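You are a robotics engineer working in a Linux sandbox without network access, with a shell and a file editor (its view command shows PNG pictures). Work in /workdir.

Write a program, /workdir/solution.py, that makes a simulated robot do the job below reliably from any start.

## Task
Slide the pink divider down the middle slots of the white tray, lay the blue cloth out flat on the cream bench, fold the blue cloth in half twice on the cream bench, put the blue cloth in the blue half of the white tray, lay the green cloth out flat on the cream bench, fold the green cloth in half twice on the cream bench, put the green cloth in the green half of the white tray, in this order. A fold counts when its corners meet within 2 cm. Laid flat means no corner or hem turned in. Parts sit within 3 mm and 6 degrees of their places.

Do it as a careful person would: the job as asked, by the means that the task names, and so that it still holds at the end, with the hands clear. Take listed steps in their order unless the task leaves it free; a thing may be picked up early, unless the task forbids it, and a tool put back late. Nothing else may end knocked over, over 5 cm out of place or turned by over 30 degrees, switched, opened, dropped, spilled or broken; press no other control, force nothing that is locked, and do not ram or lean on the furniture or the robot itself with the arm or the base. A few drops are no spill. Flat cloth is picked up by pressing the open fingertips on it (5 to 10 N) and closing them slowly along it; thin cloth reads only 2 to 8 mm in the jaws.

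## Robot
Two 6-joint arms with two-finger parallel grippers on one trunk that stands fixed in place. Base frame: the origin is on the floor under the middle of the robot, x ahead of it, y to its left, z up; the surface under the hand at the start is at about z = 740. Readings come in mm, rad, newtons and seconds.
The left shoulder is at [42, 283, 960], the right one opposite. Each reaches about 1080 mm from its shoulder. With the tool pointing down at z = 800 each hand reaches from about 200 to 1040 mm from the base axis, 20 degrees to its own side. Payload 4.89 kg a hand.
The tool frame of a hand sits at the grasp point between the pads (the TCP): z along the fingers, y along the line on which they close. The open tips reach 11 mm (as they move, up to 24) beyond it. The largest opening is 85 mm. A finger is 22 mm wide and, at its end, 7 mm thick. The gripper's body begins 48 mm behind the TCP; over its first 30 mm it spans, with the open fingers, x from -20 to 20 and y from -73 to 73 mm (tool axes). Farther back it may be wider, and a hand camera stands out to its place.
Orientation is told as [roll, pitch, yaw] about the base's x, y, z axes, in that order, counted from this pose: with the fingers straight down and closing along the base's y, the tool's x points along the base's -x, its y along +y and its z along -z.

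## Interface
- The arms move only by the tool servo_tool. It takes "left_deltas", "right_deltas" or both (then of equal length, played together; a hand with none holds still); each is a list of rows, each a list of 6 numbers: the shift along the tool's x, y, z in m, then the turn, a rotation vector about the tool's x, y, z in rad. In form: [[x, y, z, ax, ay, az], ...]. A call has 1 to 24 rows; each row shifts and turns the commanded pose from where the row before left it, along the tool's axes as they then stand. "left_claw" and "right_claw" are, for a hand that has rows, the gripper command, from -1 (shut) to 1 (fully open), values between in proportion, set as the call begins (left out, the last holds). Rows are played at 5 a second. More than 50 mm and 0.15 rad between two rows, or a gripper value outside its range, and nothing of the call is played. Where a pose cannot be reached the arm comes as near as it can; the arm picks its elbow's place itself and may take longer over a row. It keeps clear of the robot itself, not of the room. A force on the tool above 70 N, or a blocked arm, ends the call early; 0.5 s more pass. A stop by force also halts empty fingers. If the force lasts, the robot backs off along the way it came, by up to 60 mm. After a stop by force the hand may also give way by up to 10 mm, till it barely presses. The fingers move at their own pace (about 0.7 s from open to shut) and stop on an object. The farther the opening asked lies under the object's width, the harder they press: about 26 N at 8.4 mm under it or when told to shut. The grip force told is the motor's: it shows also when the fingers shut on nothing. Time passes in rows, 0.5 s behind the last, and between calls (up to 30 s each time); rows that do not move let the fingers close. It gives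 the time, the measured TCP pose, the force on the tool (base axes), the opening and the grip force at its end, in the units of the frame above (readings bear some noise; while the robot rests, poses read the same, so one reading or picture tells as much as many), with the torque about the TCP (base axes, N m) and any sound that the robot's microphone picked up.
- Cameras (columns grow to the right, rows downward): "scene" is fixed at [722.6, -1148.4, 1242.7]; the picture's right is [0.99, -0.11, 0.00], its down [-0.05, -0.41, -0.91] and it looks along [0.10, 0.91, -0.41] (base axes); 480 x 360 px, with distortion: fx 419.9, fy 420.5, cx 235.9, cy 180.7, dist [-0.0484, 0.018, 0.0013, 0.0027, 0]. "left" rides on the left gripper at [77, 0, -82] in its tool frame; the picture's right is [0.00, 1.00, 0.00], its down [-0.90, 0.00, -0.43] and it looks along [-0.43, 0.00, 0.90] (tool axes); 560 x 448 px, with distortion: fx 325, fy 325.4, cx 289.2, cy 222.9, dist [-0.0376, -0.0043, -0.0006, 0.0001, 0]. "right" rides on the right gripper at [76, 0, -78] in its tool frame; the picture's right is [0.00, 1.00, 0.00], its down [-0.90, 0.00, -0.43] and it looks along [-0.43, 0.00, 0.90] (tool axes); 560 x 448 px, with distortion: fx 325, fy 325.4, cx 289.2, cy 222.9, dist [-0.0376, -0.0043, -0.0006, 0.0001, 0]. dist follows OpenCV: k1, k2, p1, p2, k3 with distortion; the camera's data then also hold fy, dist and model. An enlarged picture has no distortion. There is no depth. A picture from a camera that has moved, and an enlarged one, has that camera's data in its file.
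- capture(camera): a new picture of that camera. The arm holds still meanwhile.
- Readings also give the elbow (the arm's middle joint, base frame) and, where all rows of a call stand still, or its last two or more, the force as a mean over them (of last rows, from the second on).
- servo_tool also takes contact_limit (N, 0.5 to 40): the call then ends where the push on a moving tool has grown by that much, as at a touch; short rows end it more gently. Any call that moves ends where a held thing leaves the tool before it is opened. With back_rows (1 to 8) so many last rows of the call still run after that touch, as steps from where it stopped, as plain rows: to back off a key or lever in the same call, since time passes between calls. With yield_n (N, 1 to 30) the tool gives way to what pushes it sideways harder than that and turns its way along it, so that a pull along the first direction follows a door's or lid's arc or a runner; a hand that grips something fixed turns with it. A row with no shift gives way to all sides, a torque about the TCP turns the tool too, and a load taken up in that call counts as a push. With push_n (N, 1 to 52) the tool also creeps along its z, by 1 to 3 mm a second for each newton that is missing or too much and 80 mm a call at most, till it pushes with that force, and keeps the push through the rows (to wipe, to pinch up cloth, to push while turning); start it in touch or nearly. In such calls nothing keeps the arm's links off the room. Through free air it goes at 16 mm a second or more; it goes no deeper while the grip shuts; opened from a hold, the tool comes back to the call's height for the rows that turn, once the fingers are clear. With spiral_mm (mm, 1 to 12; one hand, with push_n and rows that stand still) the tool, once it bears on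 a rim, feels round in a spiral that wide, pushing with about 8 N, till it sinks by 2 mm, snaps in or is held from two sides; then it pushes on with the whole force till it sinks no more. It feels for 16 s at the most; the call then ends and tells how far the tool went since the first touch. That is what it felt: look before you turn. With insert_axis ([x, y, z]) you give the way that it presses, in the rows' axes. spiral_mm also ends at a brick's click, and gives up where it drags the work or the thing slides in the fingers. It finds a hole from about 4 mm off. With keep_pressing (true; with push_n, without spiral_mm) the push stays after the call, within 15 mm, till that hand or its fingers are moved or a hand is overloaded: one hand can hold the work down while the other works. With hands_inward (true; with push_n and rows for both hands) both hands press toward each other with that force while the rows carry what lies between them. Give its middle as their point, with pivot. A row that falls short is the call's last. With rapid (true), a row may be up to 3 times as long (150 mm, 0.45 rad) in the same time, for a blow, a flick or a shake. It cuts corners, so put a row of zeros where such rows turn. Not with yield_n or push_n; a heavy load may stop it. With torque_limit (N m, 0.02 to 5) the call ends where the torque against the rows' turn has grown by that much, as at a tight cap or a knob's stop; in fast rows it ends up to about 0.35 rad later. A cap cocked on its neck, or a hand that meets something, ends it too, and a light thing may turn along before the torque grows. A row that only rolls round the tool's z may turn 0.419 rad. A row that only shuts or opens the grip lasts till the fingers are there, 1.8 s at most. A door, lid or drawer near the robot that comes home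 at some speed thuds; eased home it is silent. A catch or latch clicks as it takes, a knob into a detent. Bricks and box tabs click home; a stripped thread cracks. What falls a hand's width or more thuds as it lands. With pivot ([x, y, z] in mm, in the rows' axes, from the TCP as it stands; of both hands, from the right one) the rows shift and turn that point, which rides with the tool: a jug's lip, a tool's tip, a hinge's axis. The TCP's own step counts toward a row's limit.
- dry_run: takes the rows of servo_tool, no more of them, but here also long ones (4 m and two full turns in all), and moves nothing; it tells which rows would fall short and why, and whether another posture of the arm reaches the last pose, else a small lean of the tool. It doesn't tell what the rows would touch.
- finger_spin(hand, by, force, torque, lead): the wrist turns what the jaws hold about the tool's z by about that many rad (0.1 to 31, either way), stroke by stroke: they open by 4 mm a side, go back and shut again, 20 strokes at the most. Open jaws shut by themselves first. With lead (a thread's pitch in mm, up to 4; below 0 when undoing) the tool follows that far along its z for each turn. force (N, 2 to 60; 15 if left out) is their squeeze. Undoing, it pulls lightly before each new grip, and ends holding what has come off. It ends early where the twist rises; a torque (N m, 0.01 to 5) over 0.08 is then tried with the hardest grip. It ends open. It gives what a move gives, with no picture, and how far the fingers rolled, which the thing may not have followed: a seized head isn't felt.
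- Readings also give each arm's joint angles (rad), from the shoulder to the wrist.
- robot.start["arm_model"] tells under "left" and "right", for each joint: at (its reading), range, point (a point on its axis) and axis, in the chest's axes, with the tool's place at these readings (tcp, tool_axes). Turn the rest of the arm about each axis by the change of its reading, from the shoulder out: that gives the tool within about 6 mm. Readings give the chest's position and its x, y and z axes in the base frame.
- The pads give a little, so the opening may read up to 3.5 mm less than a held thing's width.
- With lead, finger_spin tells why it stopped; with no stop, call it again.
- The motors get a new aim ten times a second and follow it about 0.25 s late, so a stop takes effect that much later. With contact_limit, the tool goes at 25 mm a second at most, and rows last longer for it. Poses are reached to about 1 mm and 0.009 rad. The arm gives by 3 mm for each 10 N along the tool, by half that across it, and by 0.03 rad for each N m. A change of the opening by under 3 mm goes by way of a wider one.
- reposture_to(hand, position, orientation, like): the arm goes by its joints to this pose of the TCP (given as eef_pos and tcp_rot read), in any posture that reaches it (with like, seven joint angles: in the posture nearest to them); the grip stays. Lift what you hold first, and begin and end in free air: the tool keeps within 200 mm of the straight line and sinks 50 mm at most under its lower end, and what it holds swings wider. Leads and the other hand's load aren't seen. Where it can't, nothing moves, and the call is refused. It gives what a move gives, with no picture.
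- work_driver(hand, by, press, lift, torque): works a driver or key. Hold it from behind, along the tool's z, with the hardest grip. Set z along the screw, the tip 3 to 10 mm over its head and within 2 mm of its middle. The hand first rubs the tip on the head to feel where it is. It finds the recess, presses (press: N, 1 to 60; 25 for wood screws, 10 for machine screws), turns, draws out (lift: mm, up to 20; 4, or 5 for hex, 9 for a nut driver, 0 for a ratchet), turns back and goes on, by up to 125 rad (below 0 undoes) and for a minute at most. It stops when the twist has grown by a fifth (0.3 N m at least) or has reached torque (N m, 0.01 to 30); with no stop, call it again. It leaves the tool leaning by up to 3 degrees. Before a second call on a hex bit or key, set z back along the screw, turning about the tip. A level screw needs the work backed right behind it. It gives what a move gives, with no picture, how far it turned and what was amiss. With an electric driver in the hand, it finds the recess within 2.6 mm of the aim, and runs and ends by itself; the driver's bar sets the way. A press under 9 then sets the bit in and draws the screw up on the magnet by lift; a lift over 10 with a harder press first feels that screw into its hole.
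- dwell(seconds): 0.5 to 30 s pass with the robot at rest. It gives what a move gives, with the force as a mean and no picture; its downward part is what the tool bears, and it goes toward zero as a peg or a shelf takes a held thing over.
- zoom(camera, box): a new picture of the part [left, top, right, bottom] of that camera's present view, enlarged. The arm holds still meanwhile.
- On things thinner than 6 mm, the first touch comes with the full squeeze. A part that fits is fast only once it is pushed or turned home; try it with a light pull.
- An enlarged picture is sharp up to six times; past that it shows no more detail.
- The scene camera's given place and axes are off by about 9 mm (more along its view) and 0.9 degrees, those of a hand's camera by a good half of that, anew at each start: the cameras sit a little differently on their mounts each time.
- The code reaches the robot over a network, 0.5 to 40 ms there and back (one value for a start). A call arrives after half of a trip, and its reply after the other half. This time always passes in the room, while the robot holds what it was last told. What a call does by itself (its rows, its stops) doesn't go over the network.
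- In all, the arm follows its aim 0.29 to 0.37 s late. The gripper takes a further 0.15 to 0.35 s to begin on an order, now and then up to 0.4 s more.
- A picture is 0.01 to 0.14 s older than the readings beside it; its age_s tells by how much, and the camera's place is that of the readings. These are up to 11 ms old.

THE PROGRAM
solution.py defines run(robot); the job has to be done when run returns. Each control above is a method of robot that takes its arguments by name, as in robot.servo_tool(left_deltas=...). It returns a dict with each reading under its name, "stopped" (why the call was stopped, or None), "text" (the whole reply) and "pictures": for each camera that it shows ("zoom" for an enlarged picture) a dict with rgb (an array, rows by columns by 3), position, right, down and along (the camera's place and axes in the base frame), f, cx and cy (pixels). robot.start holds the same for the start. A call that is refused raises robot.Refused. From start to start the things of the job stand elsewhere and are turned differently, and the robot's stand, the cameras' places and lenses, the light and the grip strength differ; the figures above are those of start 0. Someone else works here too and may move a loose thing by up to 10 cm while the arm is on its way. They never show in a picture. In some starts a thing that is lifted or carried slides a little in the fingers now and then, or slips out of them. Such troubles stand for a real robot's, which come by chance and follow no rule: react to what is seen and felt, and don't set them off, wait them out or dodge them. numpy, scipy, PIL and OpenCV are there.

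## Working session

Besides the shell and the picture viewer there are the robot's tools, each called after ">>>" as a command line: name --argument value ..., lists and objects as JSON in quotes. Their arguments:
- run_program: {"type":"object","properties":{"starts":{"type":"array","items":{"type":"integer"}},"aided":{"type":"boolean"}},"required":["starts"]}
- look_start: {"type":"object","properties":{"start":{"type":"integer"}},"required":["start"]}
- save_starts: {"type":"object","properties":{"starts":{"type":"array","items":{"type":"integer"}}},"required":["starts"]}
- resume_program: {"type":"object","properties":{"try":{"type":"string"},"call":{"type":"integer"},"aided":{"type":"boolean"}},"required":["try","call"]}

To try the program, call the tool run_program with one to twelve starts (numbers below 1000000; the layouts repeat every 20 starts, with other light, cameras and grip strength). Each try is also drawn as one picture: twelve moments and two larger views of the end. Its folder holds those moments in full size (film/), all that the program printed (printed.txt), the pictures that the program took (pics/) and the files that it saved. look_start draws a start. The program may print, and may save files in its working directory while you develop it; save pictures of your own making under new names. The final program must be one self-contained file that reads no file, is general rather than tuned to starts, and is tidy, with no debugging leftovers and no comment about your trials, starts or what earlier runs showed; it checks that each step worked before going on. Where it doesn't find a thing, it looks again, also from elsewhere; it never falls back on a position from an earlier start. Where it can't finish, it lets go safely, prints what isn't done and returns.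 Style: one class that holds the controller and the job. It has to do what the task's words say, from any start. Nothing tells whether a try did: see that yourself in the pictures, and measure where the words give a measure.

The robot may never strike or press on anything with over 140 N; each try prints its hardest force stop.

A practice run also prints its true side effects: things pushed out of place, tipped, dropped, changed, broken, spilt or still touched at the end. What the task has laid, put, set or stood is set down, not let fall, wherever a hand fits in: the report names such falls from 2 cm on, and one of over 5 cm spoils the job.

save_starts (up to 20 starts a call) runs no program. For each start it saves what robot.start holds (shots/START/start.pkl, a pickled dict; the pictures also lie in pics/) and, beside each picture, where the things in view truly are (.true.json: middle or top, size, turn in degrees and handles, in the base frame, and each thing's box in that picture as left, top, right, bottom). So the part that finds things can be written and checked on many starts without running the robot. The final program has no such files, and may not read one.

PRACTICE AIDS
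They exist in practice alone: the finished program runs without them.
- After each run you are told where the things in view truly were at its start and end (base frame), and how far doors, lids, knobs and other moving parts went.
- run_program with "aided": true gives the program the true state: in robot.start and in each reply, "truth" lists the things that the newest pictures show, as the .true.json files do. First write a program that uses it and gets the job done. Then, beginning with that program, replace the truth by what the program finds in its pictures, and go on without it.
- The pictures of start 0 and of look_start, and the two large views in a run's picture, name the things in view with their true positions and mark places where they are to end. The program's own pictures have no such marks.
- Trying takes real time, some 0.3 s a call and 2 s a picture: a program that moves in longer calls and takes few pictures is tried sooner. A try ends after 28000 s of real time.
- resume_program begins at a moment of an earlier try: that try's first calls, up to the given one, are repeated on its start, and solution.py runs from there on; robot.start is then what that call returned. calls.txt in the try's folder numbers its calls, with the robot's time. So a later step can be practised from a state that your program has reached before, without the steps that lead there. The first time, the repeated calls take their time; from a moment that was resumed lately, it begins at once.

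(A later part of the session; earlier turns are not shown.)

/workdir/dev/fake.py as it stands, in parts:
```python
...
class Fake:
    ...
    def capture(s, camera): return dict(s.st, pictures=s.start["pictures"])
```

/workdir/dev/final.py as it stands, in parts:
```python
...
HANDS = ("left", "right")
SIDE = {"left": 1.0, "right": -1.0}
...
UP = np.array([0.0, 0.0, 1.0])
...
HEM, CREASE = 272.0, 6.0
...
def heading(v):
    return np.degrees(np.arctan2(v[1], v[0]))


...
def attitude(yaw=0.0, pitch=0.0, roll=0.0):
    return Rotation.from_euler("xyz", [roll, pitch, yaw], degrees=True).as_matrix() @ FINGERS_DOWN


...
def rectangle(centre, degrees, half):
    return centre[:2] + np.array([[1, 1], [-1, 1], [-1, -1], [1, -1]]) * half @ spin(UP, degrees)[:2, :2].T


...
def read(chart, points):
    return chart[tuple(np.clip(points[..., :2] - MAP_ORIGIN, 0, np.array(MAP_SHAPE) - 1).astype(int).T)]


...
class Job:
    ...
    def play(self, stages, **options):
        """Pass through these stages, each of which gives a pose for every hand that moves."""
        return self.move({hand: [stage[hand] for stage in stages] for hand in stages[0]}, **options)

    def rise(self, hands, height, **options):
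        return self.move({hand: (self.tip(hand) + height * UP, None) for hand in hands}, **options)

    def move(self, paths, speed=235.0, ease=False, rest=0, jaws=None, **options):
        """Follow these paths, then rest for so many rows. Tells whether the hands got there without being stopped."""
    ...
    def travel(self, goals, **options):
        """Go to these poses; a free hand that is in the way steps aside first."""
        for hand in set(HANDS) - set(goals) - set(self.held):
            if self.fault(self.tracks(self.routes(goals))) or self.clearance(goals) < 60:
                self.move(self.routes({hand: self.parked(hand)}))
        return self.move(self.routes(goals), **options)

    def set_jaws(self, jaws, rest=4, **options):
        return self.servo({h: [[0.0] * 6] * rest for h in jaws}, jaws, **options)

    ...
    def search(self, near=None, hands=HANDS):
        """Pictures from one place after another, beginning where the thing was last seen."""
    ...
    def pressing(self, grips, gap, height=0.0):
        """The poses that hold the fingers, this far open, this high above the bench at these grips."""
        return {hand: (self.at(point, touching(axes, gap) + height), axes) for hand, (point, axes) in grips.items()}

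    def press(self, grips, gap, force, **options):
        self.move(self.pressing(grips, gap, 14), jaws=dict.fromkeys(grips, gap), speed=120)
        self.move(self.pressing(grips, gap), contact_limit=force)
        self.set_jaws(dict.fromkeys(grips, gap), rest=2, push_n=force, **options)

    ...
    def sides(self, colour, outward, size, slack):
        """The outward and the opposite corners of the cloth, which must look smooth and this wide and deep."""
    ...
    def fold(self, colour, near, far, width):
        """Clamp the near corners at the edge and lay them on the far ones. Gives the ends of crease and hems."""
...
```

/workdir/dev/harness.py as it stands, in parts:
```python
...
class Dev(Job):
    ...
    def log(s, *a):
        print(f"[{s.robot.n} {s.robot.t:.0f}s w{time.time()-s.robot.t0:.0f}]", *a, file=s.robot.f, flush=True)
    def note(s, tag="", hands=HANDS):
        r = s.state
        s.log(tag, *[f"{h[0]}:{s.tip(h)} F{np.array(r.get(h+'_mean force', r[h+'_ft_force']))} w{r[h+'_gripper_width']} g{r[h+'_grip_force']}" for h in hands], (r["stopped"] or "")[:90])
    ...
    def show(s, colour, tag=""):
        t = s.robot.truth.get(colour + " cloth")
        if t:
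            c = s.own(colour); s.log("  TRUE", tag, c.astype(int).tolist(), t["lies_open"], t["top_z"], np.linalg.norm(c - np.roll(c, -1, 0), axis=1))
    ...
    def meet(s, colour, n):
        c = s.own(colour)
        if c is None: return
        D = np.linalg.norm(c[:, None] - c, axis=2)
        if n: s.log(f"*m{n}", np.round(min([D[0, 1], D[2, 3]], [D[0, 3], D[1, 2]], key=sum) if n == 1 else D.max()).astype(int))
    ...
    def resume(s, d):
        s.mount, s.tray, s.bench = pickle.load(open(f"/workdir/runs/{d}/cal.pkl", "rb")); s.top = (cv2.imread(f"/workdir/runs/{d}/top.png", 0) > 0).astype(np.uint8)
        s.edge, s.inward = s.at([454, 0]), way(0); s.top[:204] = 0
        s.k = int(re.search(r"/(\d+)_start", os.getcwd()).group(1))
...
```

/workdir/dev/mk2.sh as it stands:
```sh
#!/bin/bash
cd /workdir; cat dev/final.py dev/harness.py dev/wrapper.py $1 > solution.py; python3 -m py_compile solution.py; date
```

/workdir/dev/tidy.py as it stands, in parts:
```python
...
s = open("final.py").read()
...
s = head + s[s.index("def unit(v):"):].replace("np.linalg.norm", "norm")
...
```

View /workdir/view/s.png

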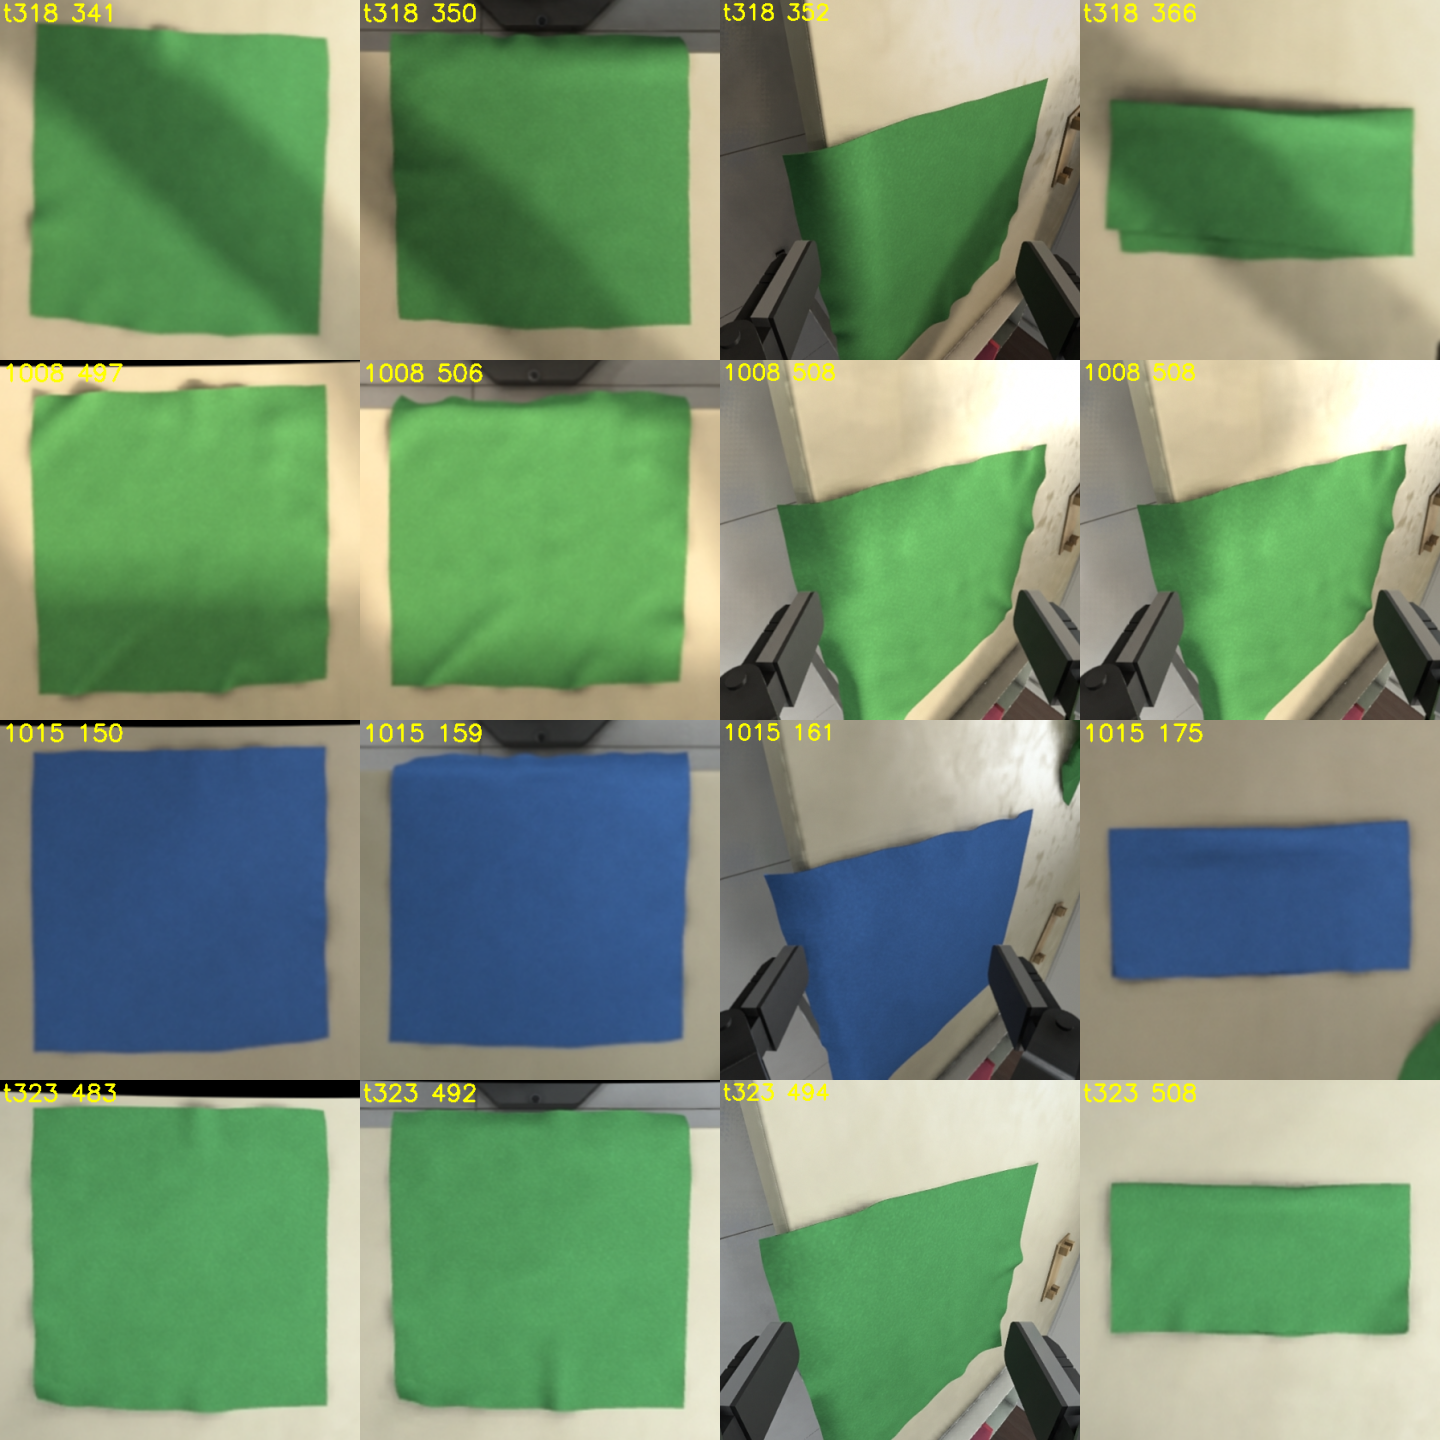

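```bash
cd /workdir && python3 - <<'E'
import glob, re, ast, numpy as np
rows = []; m1 = []; m2 = []
for f in sorted(sum((glob.glob(f"/workdir/runs/{k}_*/log.txt") for k in "059 064 066 068 075".split()), [])):
    L = open(f).read().split("\n")
    for i, l in enumerate(L):
        q = re.search(r"TRUE  (\[\[.*?\]\])", l)
        if q:
            c = np.array(ast.literal_eval(q.group(1)))
            if c[:, 1].max() < -280: rows.append((int(c[:, 0].max() - np.median(c[:, 0])), f[14:26], (c - [0, -345, 743]).tolist()))
        q = re.search(r"\*m1 \[(.*?)\]", l)
        if q:
            v = max(map(int, q.group(1).split())); t = next(x for x in L[i::-1] if "TRUE" in x); c = np.array(ast.literal_eval(re.search(r"(\[\[.*?\]\])", t).group(1)))
            nxt = next((x for x in L[i:] if "TRUE" in x), "")
            if v < 60: m1.append((v, int(c[:, 2].max() - 741), f[14:27], l.split()[0], nxt[26:110]))
rows.sort(); print([r[0] for r in rows]); [print(*r) for r in rows[-7:]]
m1.sort(); print(len(m1), [r[0] for r in m1]); [print(*r) for r in m1[-12:]]
E
for f in dev/g3.py dev/g4.py dev/g5.py; do echo "## $f"; cat $f | cut -c1-200; done; ls runs | cut -c1-3 | uniq | tail -18 | while read k; do echo -n "$k: "; ls -d runs/${k}_* | sed 's/.*start//' | tr '\n' ' '; echo; done
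```

```text
[0, 0, 0, 0, 0, 0, 0, 1, 1, 1, 1, 1, 1, 1, 1, 1, 1, 1, 1, 1, 1, 1, 1, 1, 1, 1, 1, 1, 1, 1, 1, 1, 1, 1, 2, 2, 2, 2, 2, 2, 2, 2, 2, 2, 2, 2, 2, 2, 2, 2, 2, 2, 2, 2, 2, 2, 2, 2, 2, 2, 2, 2, 2, 2, 2, 2, 3, 3, 3, 3, 3, 3, 3, 3, 3, 3, 3, 3, 3, 3, 3, 3, 3, 4, 4, 4, 4, 4, 4, 4, 4, 4, 4, 4, 4, 4, 4, 5, 5, 5, 6, 6, 6, 6, 7, 7, 7, 10, 11, 16, 20, 93]
7 064_start236 [[706, 7, 30], [717, 9, 34], [708, 10, 31], [712, 12, 25]]
7 066_start249 [[512, 5, 32], [525, 7, 37], [518, 7, 34], [517, 7, 26]]
10 059_start224 [[520, 16, 41], [523, 3, 16], [532, 32, 17], [517, 13, 35]]
11 064_start247 [[724, 29, 28], [714, 11, 39], [711, 14, 42], [710, 13, 29]]
16 066_start251 [[515, 4, 43], [534, 0, 17], [517, 12, 27], [518, 2, 37]]
20 075_start254 [[708, 18, 32], [729, 21, 17], [707, 7, 34], [710, 14, 33]]
93 064_start236 [[717, 2, 46], [808, -83, 23], [713, 12, 29], [713, 6, 35]]
113 [2, 2, 3, 3, 4, 4, 4, 4, 4, 4, 4, 5, 5, 5, 5, 5, 5, 5, 5, 5, 5, 5, 5, 5, 5, 5, 5, 5, 5, 6, 6, 6, 6, 6, 6, 6, 6, 6, 6, 6, 6, 6, 6, 6, 6, 6, 6, 6, 6, 6, 6, 7, 7, 7, 7, 7, 7, 7, 7, 7, 7, 7, 7, 7, 7, 7, 8, 8, 8, 8, 8, 8, 8, 8, 8, 8, 8, 9, 9, 9, 9, 9, 9, 9, 9, 9, 10, 10, 11, 11, 12, 12, 12, 12, 13, 14, 14, 15, 16, 16, 16, 17, 17, 18, 19, 19, 19, 20, 23, 26, 27, 28, 28]
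17 16 059_start227/ [168 k [[436, 68, 734], [702, 62, 757], [708, 66, 741], [436, 67, 733]] 0.52 757.0 [267.1
17 16 064_start241/ [170 k [[435, 70, 735], [704, 62, 757], [711, 64, 741], [438, 63, 736]] 0.52 757.0 [270. 
18 15 059_start231/ [170 k [[436, 71, 736], [705, 59, 757], [713, 66, 741], [440, 68, 736]] 0.52 757.0 [270.1
19 16 075_start1015 [175 k [[436, 72, 734], [700, 63, 757], [710, 67, 741], [437, 68, 733]] 0.52 757.0 [265.2
19 17 064_start237/ [316 k [[438, 70, 736], [704, 63, 758], [711, 66, 741], [439, 69, 735]] 0.52 758.0 [267. 
19 17 075_start323/ [510 ok [[709, 66, 747], [705, 63, 745], [437, 69, 730], [438, 68, 742]] 0.5 751.0 [  5.4
20 18 066_start259/ [151 k [[437, 75, 741], [704, 64, 758], [712, 67, 741], [440, 73, 740]] 0.51 758.0 [267.8
23 21 059_start230/ [168 k [[436, 66, 736], [701, 62, 762], [709, 68, 741], [437, 68, 735]] 0.53 762.0 [266.3
26 11 064_start245/ [219 k [[437, 64, 738], [697, 48, 752], [713, 66, 741], [440, 69, 738]] 0.51 755.0 [260.9
27 25 059_start232/ [168 k [[438, 71, 734], [700, 61, 767], [710, 68, 741], [438, 68, 733]] 0.52 767.0 [264.3
28 14 059_start224/ [168 k [[435, 65, 736], [691, 52, 755], [713, 65, 743], [438, 67, 737]] 0.52 755.0 [257. 
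28 14 066_start251/ [149 k [[435, 69, 741], [695, 47, 755], [714, 64, 741], [442, 66, 740]] 0.51 755.0 [261.3
## dev/g3.py
def boot(s, d):
    s.resume(d)
    m = re.search(r"edge \[(.*?)\] \[(.*?)\]", open(f"/workdir/runs/{d}/log.txt").read()); s.edge = np.array(m.group(1).split(), float); s.inward = unit(s.edge * [1, 1, 0])
def held_creases(self, colour, crease, hems):
    middle, line = (crease + hems).mean(0) / 2, np.cross(UP, self.inward)
    tools = {"left": leaned(attitude(heading(-line)), line, 15), "right": attitude(heading(line))}
    points = hems[0], hems[1], (crease[1] + hems[1]) / 2, crease[1], crease.mean(0), crease[0]
    for hand, point in zip(["left"] + 5 * ["right"], points):
        grips = {hand: (middle + 0.86 * (point - middle), tools[hand])}
        self.travel(self.pressing(grips, 0, 75), jaws={hand: 0})
        self.press(grips, 0, CREASE_FORCE)
        if hand == "left":
            self.held[hand] = colour; self.set_jaws({hand: 0}, rest=2, push_n=6, keep_pressing=True)
        else:
            self.rise([hand], 60)
        self.note(); self.meet(colour, 2)
    self.rise(["left"], 60); self.held.clear()
    return self.sides(colour, -self.inward, (HEM / 2 + 2, HEM / 2 - 2), 10)
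def main(s):
    global FOLD_INSET
    boot(s, f"059_start{s.no}")
    if s.no == 229:
        col = s.col = "green"; s.things[col] = rectangle(np.array([660, 0]), 0, 68)
        crease, hems = s.sides(col, -s.inward, (138, 132), 10)
        if s.k % 2 == 0: crease, hems = held_creases(s, col, crease, hems)
    else:
        col = "blue"; t = np.array(s.robot.truth.get("green cloth", {"corners": [[740, 150, 0], [900, 150, 0], [900, 340, 0], [740, 340, 0]]})["corners"]); s.things["green"] = t; s.things[col] = recta
        near, far = s.sides(col, -s.inward, (272, 268), 22)
        FOLD_INSET = [32, 44][s.k % 2]
        crease, hems = s.fold(col, far + [272 * unit(a - b) for a, b in zip(near, far)], far, HEM)
        crease, hems = s.fold(col, *np.stack([hems, crease], 1), HEM / 2)
        crease, hems = held_creases(s, col, crease, hems)
    s.stow(col, hems[::-1], crease[::-1]); s.inspect(col)
## dev/g4.py
def main(s):
    d = f"064_start{s.no}"; s.resume(d)
    s.things["green"] = rectangle(np.array([812, 244]), 0, np.array([85, 125])); s.things["blue"] = rectangle(np.array([600, 192]), 0, np.array([90, 110]))
    s.things["stand"] = rectangle(np.array([907, -119]), -115, np.array([89, 25]))
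    s.insert_divider()
## dev/g5.py
def boot(s, d):
    s.resume(d)
    m = re.search(r"edge \[(.*?)\] \[(.*?)\]", open(f"/workdir/runs/{d}/log.txt").read()); s.edge = np.array(m.group(1).split(), float); s.inward = unit(s.edge * [1, 1, 0])
def main(s):
    boot(s, f"066_start{s.no}"); h = "right"; t = s.tip(h); e = s.edge[0]; v = (s.k - 67) % 3
    def go(*ps, **k):
        s.move({h: [(np.array([x, y, t[2]]), None) for x, y in ps]}, speed=SLIDE_SPEED, push_n=SLIDE_FORCE, **k); s.log(s.tip(h), s.own("blue").astype(int).tolist())
    go((e + 17, t[1]), rest=4)
    if v == 1: go((e + 17, t[1] + 50)); go((e + 17, t[1]))
    if v == 2: go((e + 17, t[1] - 50)); go((e + 17, t[1]))
    go((e + 17, t[1]), rest=4)
058: 215 
059: 224 225 226 227 228 229 230 231 232 233 234 235 
060: 229 
061: 229 
062: 224 
063: 224 
064: 236 237 238 239 240 241 242 243 244 245 246 247 
065: 244 
066: 248 249 250 251 252 253 254 255 256 257 258 259 
067: 251 
068: 260 261 262 263 264 265 266 267 268 269 270 271 
069: 312 313 314 315 316 317 318 319 320 321 323 324 
071: 318 
072: 318 
073: 318 
074: 318 
075: 1003 1008 1015 239 248 254 267 318 320 323 
076: 1000 1001 1004 1005 1006 1007 1009 1010 1011 1012 1013 1014 
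```

```bash
cd /workdir && cat > dev/g8.py <<'E'
def main(s):
    d = {251: "066", 1015: "075", 245: "064", 224: "059", 232: "059"}[s.no] + f"_start{s.no}"; s.resume(d)
    col = "blue"; s.things["green"] = rectangle(np.array([812, 244]), 0, np.array([85, 125])); s.things[col] = rectangle(np.array([645, 0]), 0, 68)
    crease, hems = s.sides(col, -s.inward, (274, 132), 22); s.meet(col, 1)
    line = np.cross(UP, s.inward); v = s.k % 2
    def grips(inset):
        return {h: (c - inset * (s.inward + SIDE[h] * line), attitude(heading(s.inward) - 45 * SIDE[h])) for h, c in zip(HANDS, hems)}
    def see(t):
        s.robot.capture(camera="left"); s.show(col, t); s.meet(col, 1)
    if v:
        s.travel(s.pressing(grips(42), 0, 75), jaws=dict.fromkeys(HANDS, 0))
        s.play([s.pressing(grips(42), 0, 6)], speed=100); see("down")
        s.play([s.pressing(grips(8), 0, 6)], speed=50); see("brushed")
        s.move(s.pressing(grips(8), 0), contact_limit=15); s.set_jaws(dict.fromkeys(HANDS, 0), rest=2, push_n=15); see("pressed")
    else:
        s.travel(s.pressing(grips(13), 0, 75), jaws=dict.fromkeys(HANDS, 0)); s.press(grips(13), 0, 15); see("pressed")
    s.note(); s.rise(HANDS, 70, speed=100)
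    crease, hems = s.sides(col, -s.inward, (274, 132), 10)
    crease, hems = s.fold(col, *np.stack([hems, crease], 1), HEM / 2)
E
dev/mk2.sh dev/g8.py; grep -B3 "m1" runs/066_start251/log.txt | head -4 | cut -c1-140
```

```text
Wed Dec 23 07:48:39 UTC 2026
[145 222s w407]   TRUE  [[702, 135, 768], [691, -120, 759], [716, -140, 741], [707, 131, 745]] 0.51 772.0 [255.4  36.7 271.2  23.9]
[149 228s w419]   TRUE look [[710, 139, 741], [698, -123, 755], [716, -140, 741], [707, 132, 741]] 0.51 755.0 [262.6  28.4 272.1   7.6]
[149 228s w419] quad [271.5 274.4 130.2 132.2] [303.9 301.8] 4.3 0
[149 228s w419] *m1 [ 8 28]
```

>>> resume_program --try "066_start251" --call 149 --aided true

```text
start 251: the program ran to its end; ended at 286 s after 40 calls; force stops 0; side effects: none; picture: runs/077_start251/film.png
truly, at the start (base frame, mm): pink divider middle [896.0, -152.0, 769.0], turned -107.0 degrees; blue cloth middle [591.0, 192.0, 758.0], its own corners [[541.0, 290.0, 742.0], [538.0, 196.0, 741.0], [584.0, 94.0, 741.0], [669.0, 233.0, 742.0]], 31% lying open; cream bench top [768.0, -76.0, 740.0], turned -90.0 degrees; blue half of the white tray top [582.0, -386.0, 743.0], turned -90.0 degrees; green cloth middle [808.0, 245.0, 755.0], its own corners [[793.0, 214.0, 745.0], [809.0, 119.0, 741.0], [855.0, 172.0, 741.0], [855.0, 357.0, 741.0]], 37% lying open; green half of the white tray top [774.0, -386.0, 743.0], turned -90.0 degrees; white cloth tray middle [678.0, -386.0, 758.0], turned -90.0 degrees; wooden stand middle [896.0, -152.0, 749.0], turned -107.0 degrees
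truly, at the end (base frame, mm): pink divider middle [679.0, -385.0, 769.0], turned -90.0 degrees; blue cloth middle [656.0, 6.0, 744.0], its own corners [[733.0, 65.0, 747.0], [723.0, 65.0, 744.0], [722.0, 65.0, 741.0], [722.0, 64.0, 746.0]], 27% lying open; cream bench top [768.0, -76.0, 740.0], turned -90.0 degrees; blue half of the white tray top [582.0, -385.0, 743.0], turned -90.0 degrees; green cloth middle [808.0, 245.0, 755.0], its own corners [[793.0, 214.0, 745.0], [809.0, 119.0, 741.0], [855.0, 172.0, 741.0], [855.0, 357.0, 741.0]], 37% lying open; green half of the white tray top [774.0, -385.0, 743.0], turned -90.0 degrees; white cloth tray middle [678.0, -385.0, 758.0], turned -90.0 degrees
```

>>> resume_program --try "066_start251" --call 149 --aided true

```text
start 251: the program ran to its end; ended at 283 s after 37 calls; force stops 0; side effects: none; picture: runs/078_start251/film.png
truly, at the start (base frame, mm): pink divider middle [896.0, -152.0, 769.0], turned -107.0 degrees; blue cloth middle [591.0, 192.0, 758.0], its own corners [[541.0, 290.0, 742.0], [538.0, 196.0, 741.0], [584.0, 94.0, 741.0], [669.0, 233.0, 742.0]], 31% lying open; cream bench top [768.0, -76.0, 740.0], turned -90.0 degrees; blue half of the white tray top [582.0, -386.0, 743.0], turned -90.0 degrees; green cloth middle [808.0, 245.0, 755.0], its own corners [[793.0, 214.0, 745.0], [809.0, 119.0, 741.0], [855.0, 172.0, 741.0], [855.0, 357.0, 741.0]], 37% lying open; green half of the white tray top [774.0, -386.0, 743.0], turned -90.0 degrees; white cloth tray middle [678.0, -386.0, 758.0], turned -90.0 degrees; wooden stand middle [896.0, -152.0, 749.0], turned -107.0 degrees
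truly, at the end (base frame, mm): pink divider middle [679.0, -385.0, 769.0], turned -90.0 degrees; blue cloth middle [651.0, 3.0, 744.0], its own corners [[719.0, 65.0, 763.0], [700.0, 51.0, 752.0], [713.0, 67.0, 741.0], [709.0, 63.0, 760.0]], 26% lying open; cream bench top [768.0, -76.0, 740.0], turned -90.0 degrees; blue half of the white tray top [582.0, -385.0, 743.0], turned -90.0 degrees; green cloth middle [808.0, 245.0, 755.0], its own corners [[793.0, 214.0, 745.0], [809.0, 119.0, 741.0], [855.0, 172.0, 741.0], [855.0, 357.0, 741.0]], 37% lying open; green half of the white tray top [774.0, -385.0, 743.0], turned -90.0 degrees; white cloth tray middle [678.0, -385.0, 758.0], turned -90.0 degrees
```

```bash
cd /workdir; for d in runs/07[7-9]_start251 runs/08*_start251; do echo $d; grep -v "quad\|\*m" $d/log.txt | cut -c1-150; done
```

```text
runs/077_start251
[2 229s w3]   TRUE look [[710, 139, 741], [698, -123, 755], [716, -140, 741], [707, 132, 741]] 0.51 755.0 [262.6  28.4 272.1   7.6]
[5 234s w10]   TRUE down [[710, 139, 741], [698, -123, 755], [716, -140, 741], [707, 132, 741]] 0.51 755.0 [262.6  28.4 272.1   7.6]
[7 235s w17]   TRUE brushed [[710, 139, 741], [716, -134, 747], [716, -140, 741], [707, 132, 741]] 0.51 750.0 [273.1   8.5 272.1   7.6]
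[10 237s w28]   TRUE pressed [[710, 139, 741], [716, -134, 741], [715, -140, 740], [707, 132, 740]] 0.51 750.0 [273.1   6.2 272.1   7.7]
[10 237s w28]  l:[699.9 129.7 741.5] F[-1.9  1.  11.6] w0.0 g27.1 r:[ 707.8 -128.   741.4] F[-1.8 -0.6 11.3] w0.0 g27.5 
[13 242s w38]   TRUE look [[710, 139, 741], [707, -130, 757], [715, -140, 741], [706, 132, 741]] 0.51 757.0 [269.5  20.5 272.1   8.1]
[22 257s w76]   TRUE look [[432, 72, 736], [700, 58, 758], [711, 66, 741], [439, 69, 737]] 0.52 758.0 [269.3  21.8 272.    7.7]
[32 273s w116] pinched l:[460.5  50.8 753.5] F[-0.4  0.   1.5] w2.1 g33.5 r:[461.2 -45.8 753. ] F[-0.3  0.   0. ] w2.0 g34.2 
[34 278s w150]   TRUE  [[711, 67, 772], [710, 61, 753], [717, 66, 741], [707, 64, 767]] 0.25 772.0 [19.9 14.8 27.9  7.1]
[40 286s w168]   TRUE look [[733, 65, 747], [723, 65, 744], [722, 65, 741], [722, 64, 746]] 0.27 761.0 [10.4  3.2  5.1 11.1]
runs/078_start251
[2 229s w3]   TRUE look [[710, 139, 741], [698, -123, 755], [716, -140, 741], [707, 132, 741]] 0.51 755.0 [262.6  28.4 272.1   7.6]
[7 236s w20]   TRUE pressed [[710, 140, 741], [699, -119, 741], [717, -140, 740], [707, 132, 740]] 0.51 750.0 [259.2  27.7 272.2   8.6]
[7 236s w20]  l:[693.9 125.4 741.6] F[-2.   0.5 11. ] w0.1 g24.1 r:[ 703.3 -122.8  741.7] F[-2.2 -0.9 10.5] w0.0 g27.4 
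[10 240s w31]   TRUE look [[710, 140, 741], [699, -122, 755], [716, -140, 741], [706, 132, 741]] 0.51 755.0 [262.6  28.4 272.2   8.9]
[19 255s w71]   TRUE look [[432, 73, 737], [692, 49, 755], [711, 66, 741], [439, 70, 738]] 0.52 755.0 [261.7  29.1 272.    7.7]
[29 270s w110] pinched l:[460.   50.3 752.8] F[-0.2 -1.   2.1] w2.2 g33.9 r:[461.6 -46.2 752.8] F[-0.1  0.3 -0.5] w2.2 g33.9 
[31 275s w138]   TRUE  [[708, 68, 772], [697, 52, 753], [713, 67, 741], [702, 65, 765]] 0.25 775.0 [27.2 25.  26.5  9.7]
[37 283s w157]   TRUE look [[719, 65, 763], [700, 51, 752], [713, 67, 741], [709, 63, 760]] 0.26 763.0 [26.  23.4 19.8 10.6]
runs/08*_start251grep: runs/08*_start251/log.txt: No such file or directory
```

```bash
cd /workdir; wc dev/final.py; cat dev/g8.py; cat dev/mk2.sh; cat dev/ed.py
```

```text
 1291  8672 70107 dev/final.py
def main(s):
    d = {251: "066", 1015: "075", 245: "064", 224: "059", 232: "059"}[s.no] + f"_start{s.no}"; s.resume(d)
    col = "blue"; s.things["green"] = rectangle(np.array([812, 244]), 0, np.array([85, 125])); s.things[col] = rectangle(np.array([645, 0]), 0, 68)
    crease, hems = s.sides(col, -s.inward, (274, 132), 22); s.meet(col, 1)
    line = np.cross(UP, s.inward); v = s.k % 2
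    def grips(inset):
        return {h: (c - inset * (s.inward + SIDE[h] * line), attitude(heading(s.inward) - 45 * SIDE[h])) for h, c in zip(HANDS, hems)}
    def see(t):
        s.robot.capture(camera="left"); s.show(col, t); s.meet(col, 1)
    if v:
        s.travel(s.pressing(grips(42), 0, 75), jaws=dict.fromkeys(HANDS, 0))
        s.play([s.pressing(grips(42), 0, 6)], speed=100); see("down")
        s.play([s.pressing(grips(8), 0, 6)], speed=50); see("brushed")
        s.move(s.pressing(grips(8), 0), contact_limit=15); s.set_jaws(dict.fromkeys(HANDS, 0), rest=2, push_n=15); see("pressed")
    else:
        s.travel(s.pressing(grips(13), 0, 75), jaws=dict.fromkeys(HANDS, 0)); s.press(grips(13), 0, 15); see("pressed")
    s.note(); s.rise(HANDS, 70, speed=100)
    crease, hems = s.sides(col, -s.inward, (274, 132), 10)
    crease, hems = s.fold(col, *np.stack([hems, crease], 1), HEM / 2)
#!/bin/bash
cd /workdir; cat dev/final.py dev/harness.py dev/wrapper.py $1 > solution.py; python3 -m py_compile solution.py; date
import re
def edit(name, *pairs):
    p = f"/workdir/dev/{name}.py"; s = open(p).read()
    for a, b in zip(pairs[::2], pairs[1::2]):
        assert s.count(a) == 1, (s.count(a), a); s = s.replace(a, b)
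    open(p, "w").write(s)
def method(name, meth, text):
    p = f"/workdir/dev/{name}.py"; s = open(p).read()
    m = re.search(r"^    def %s\(.*?(?=^    def |\Z)" % meth, s, re.S | re.M); assert m, meth
    open(p, "w").write(s[:m.start()] + (text.strip("\n") + "\n\n" if text else "") + s[m.end():])
```

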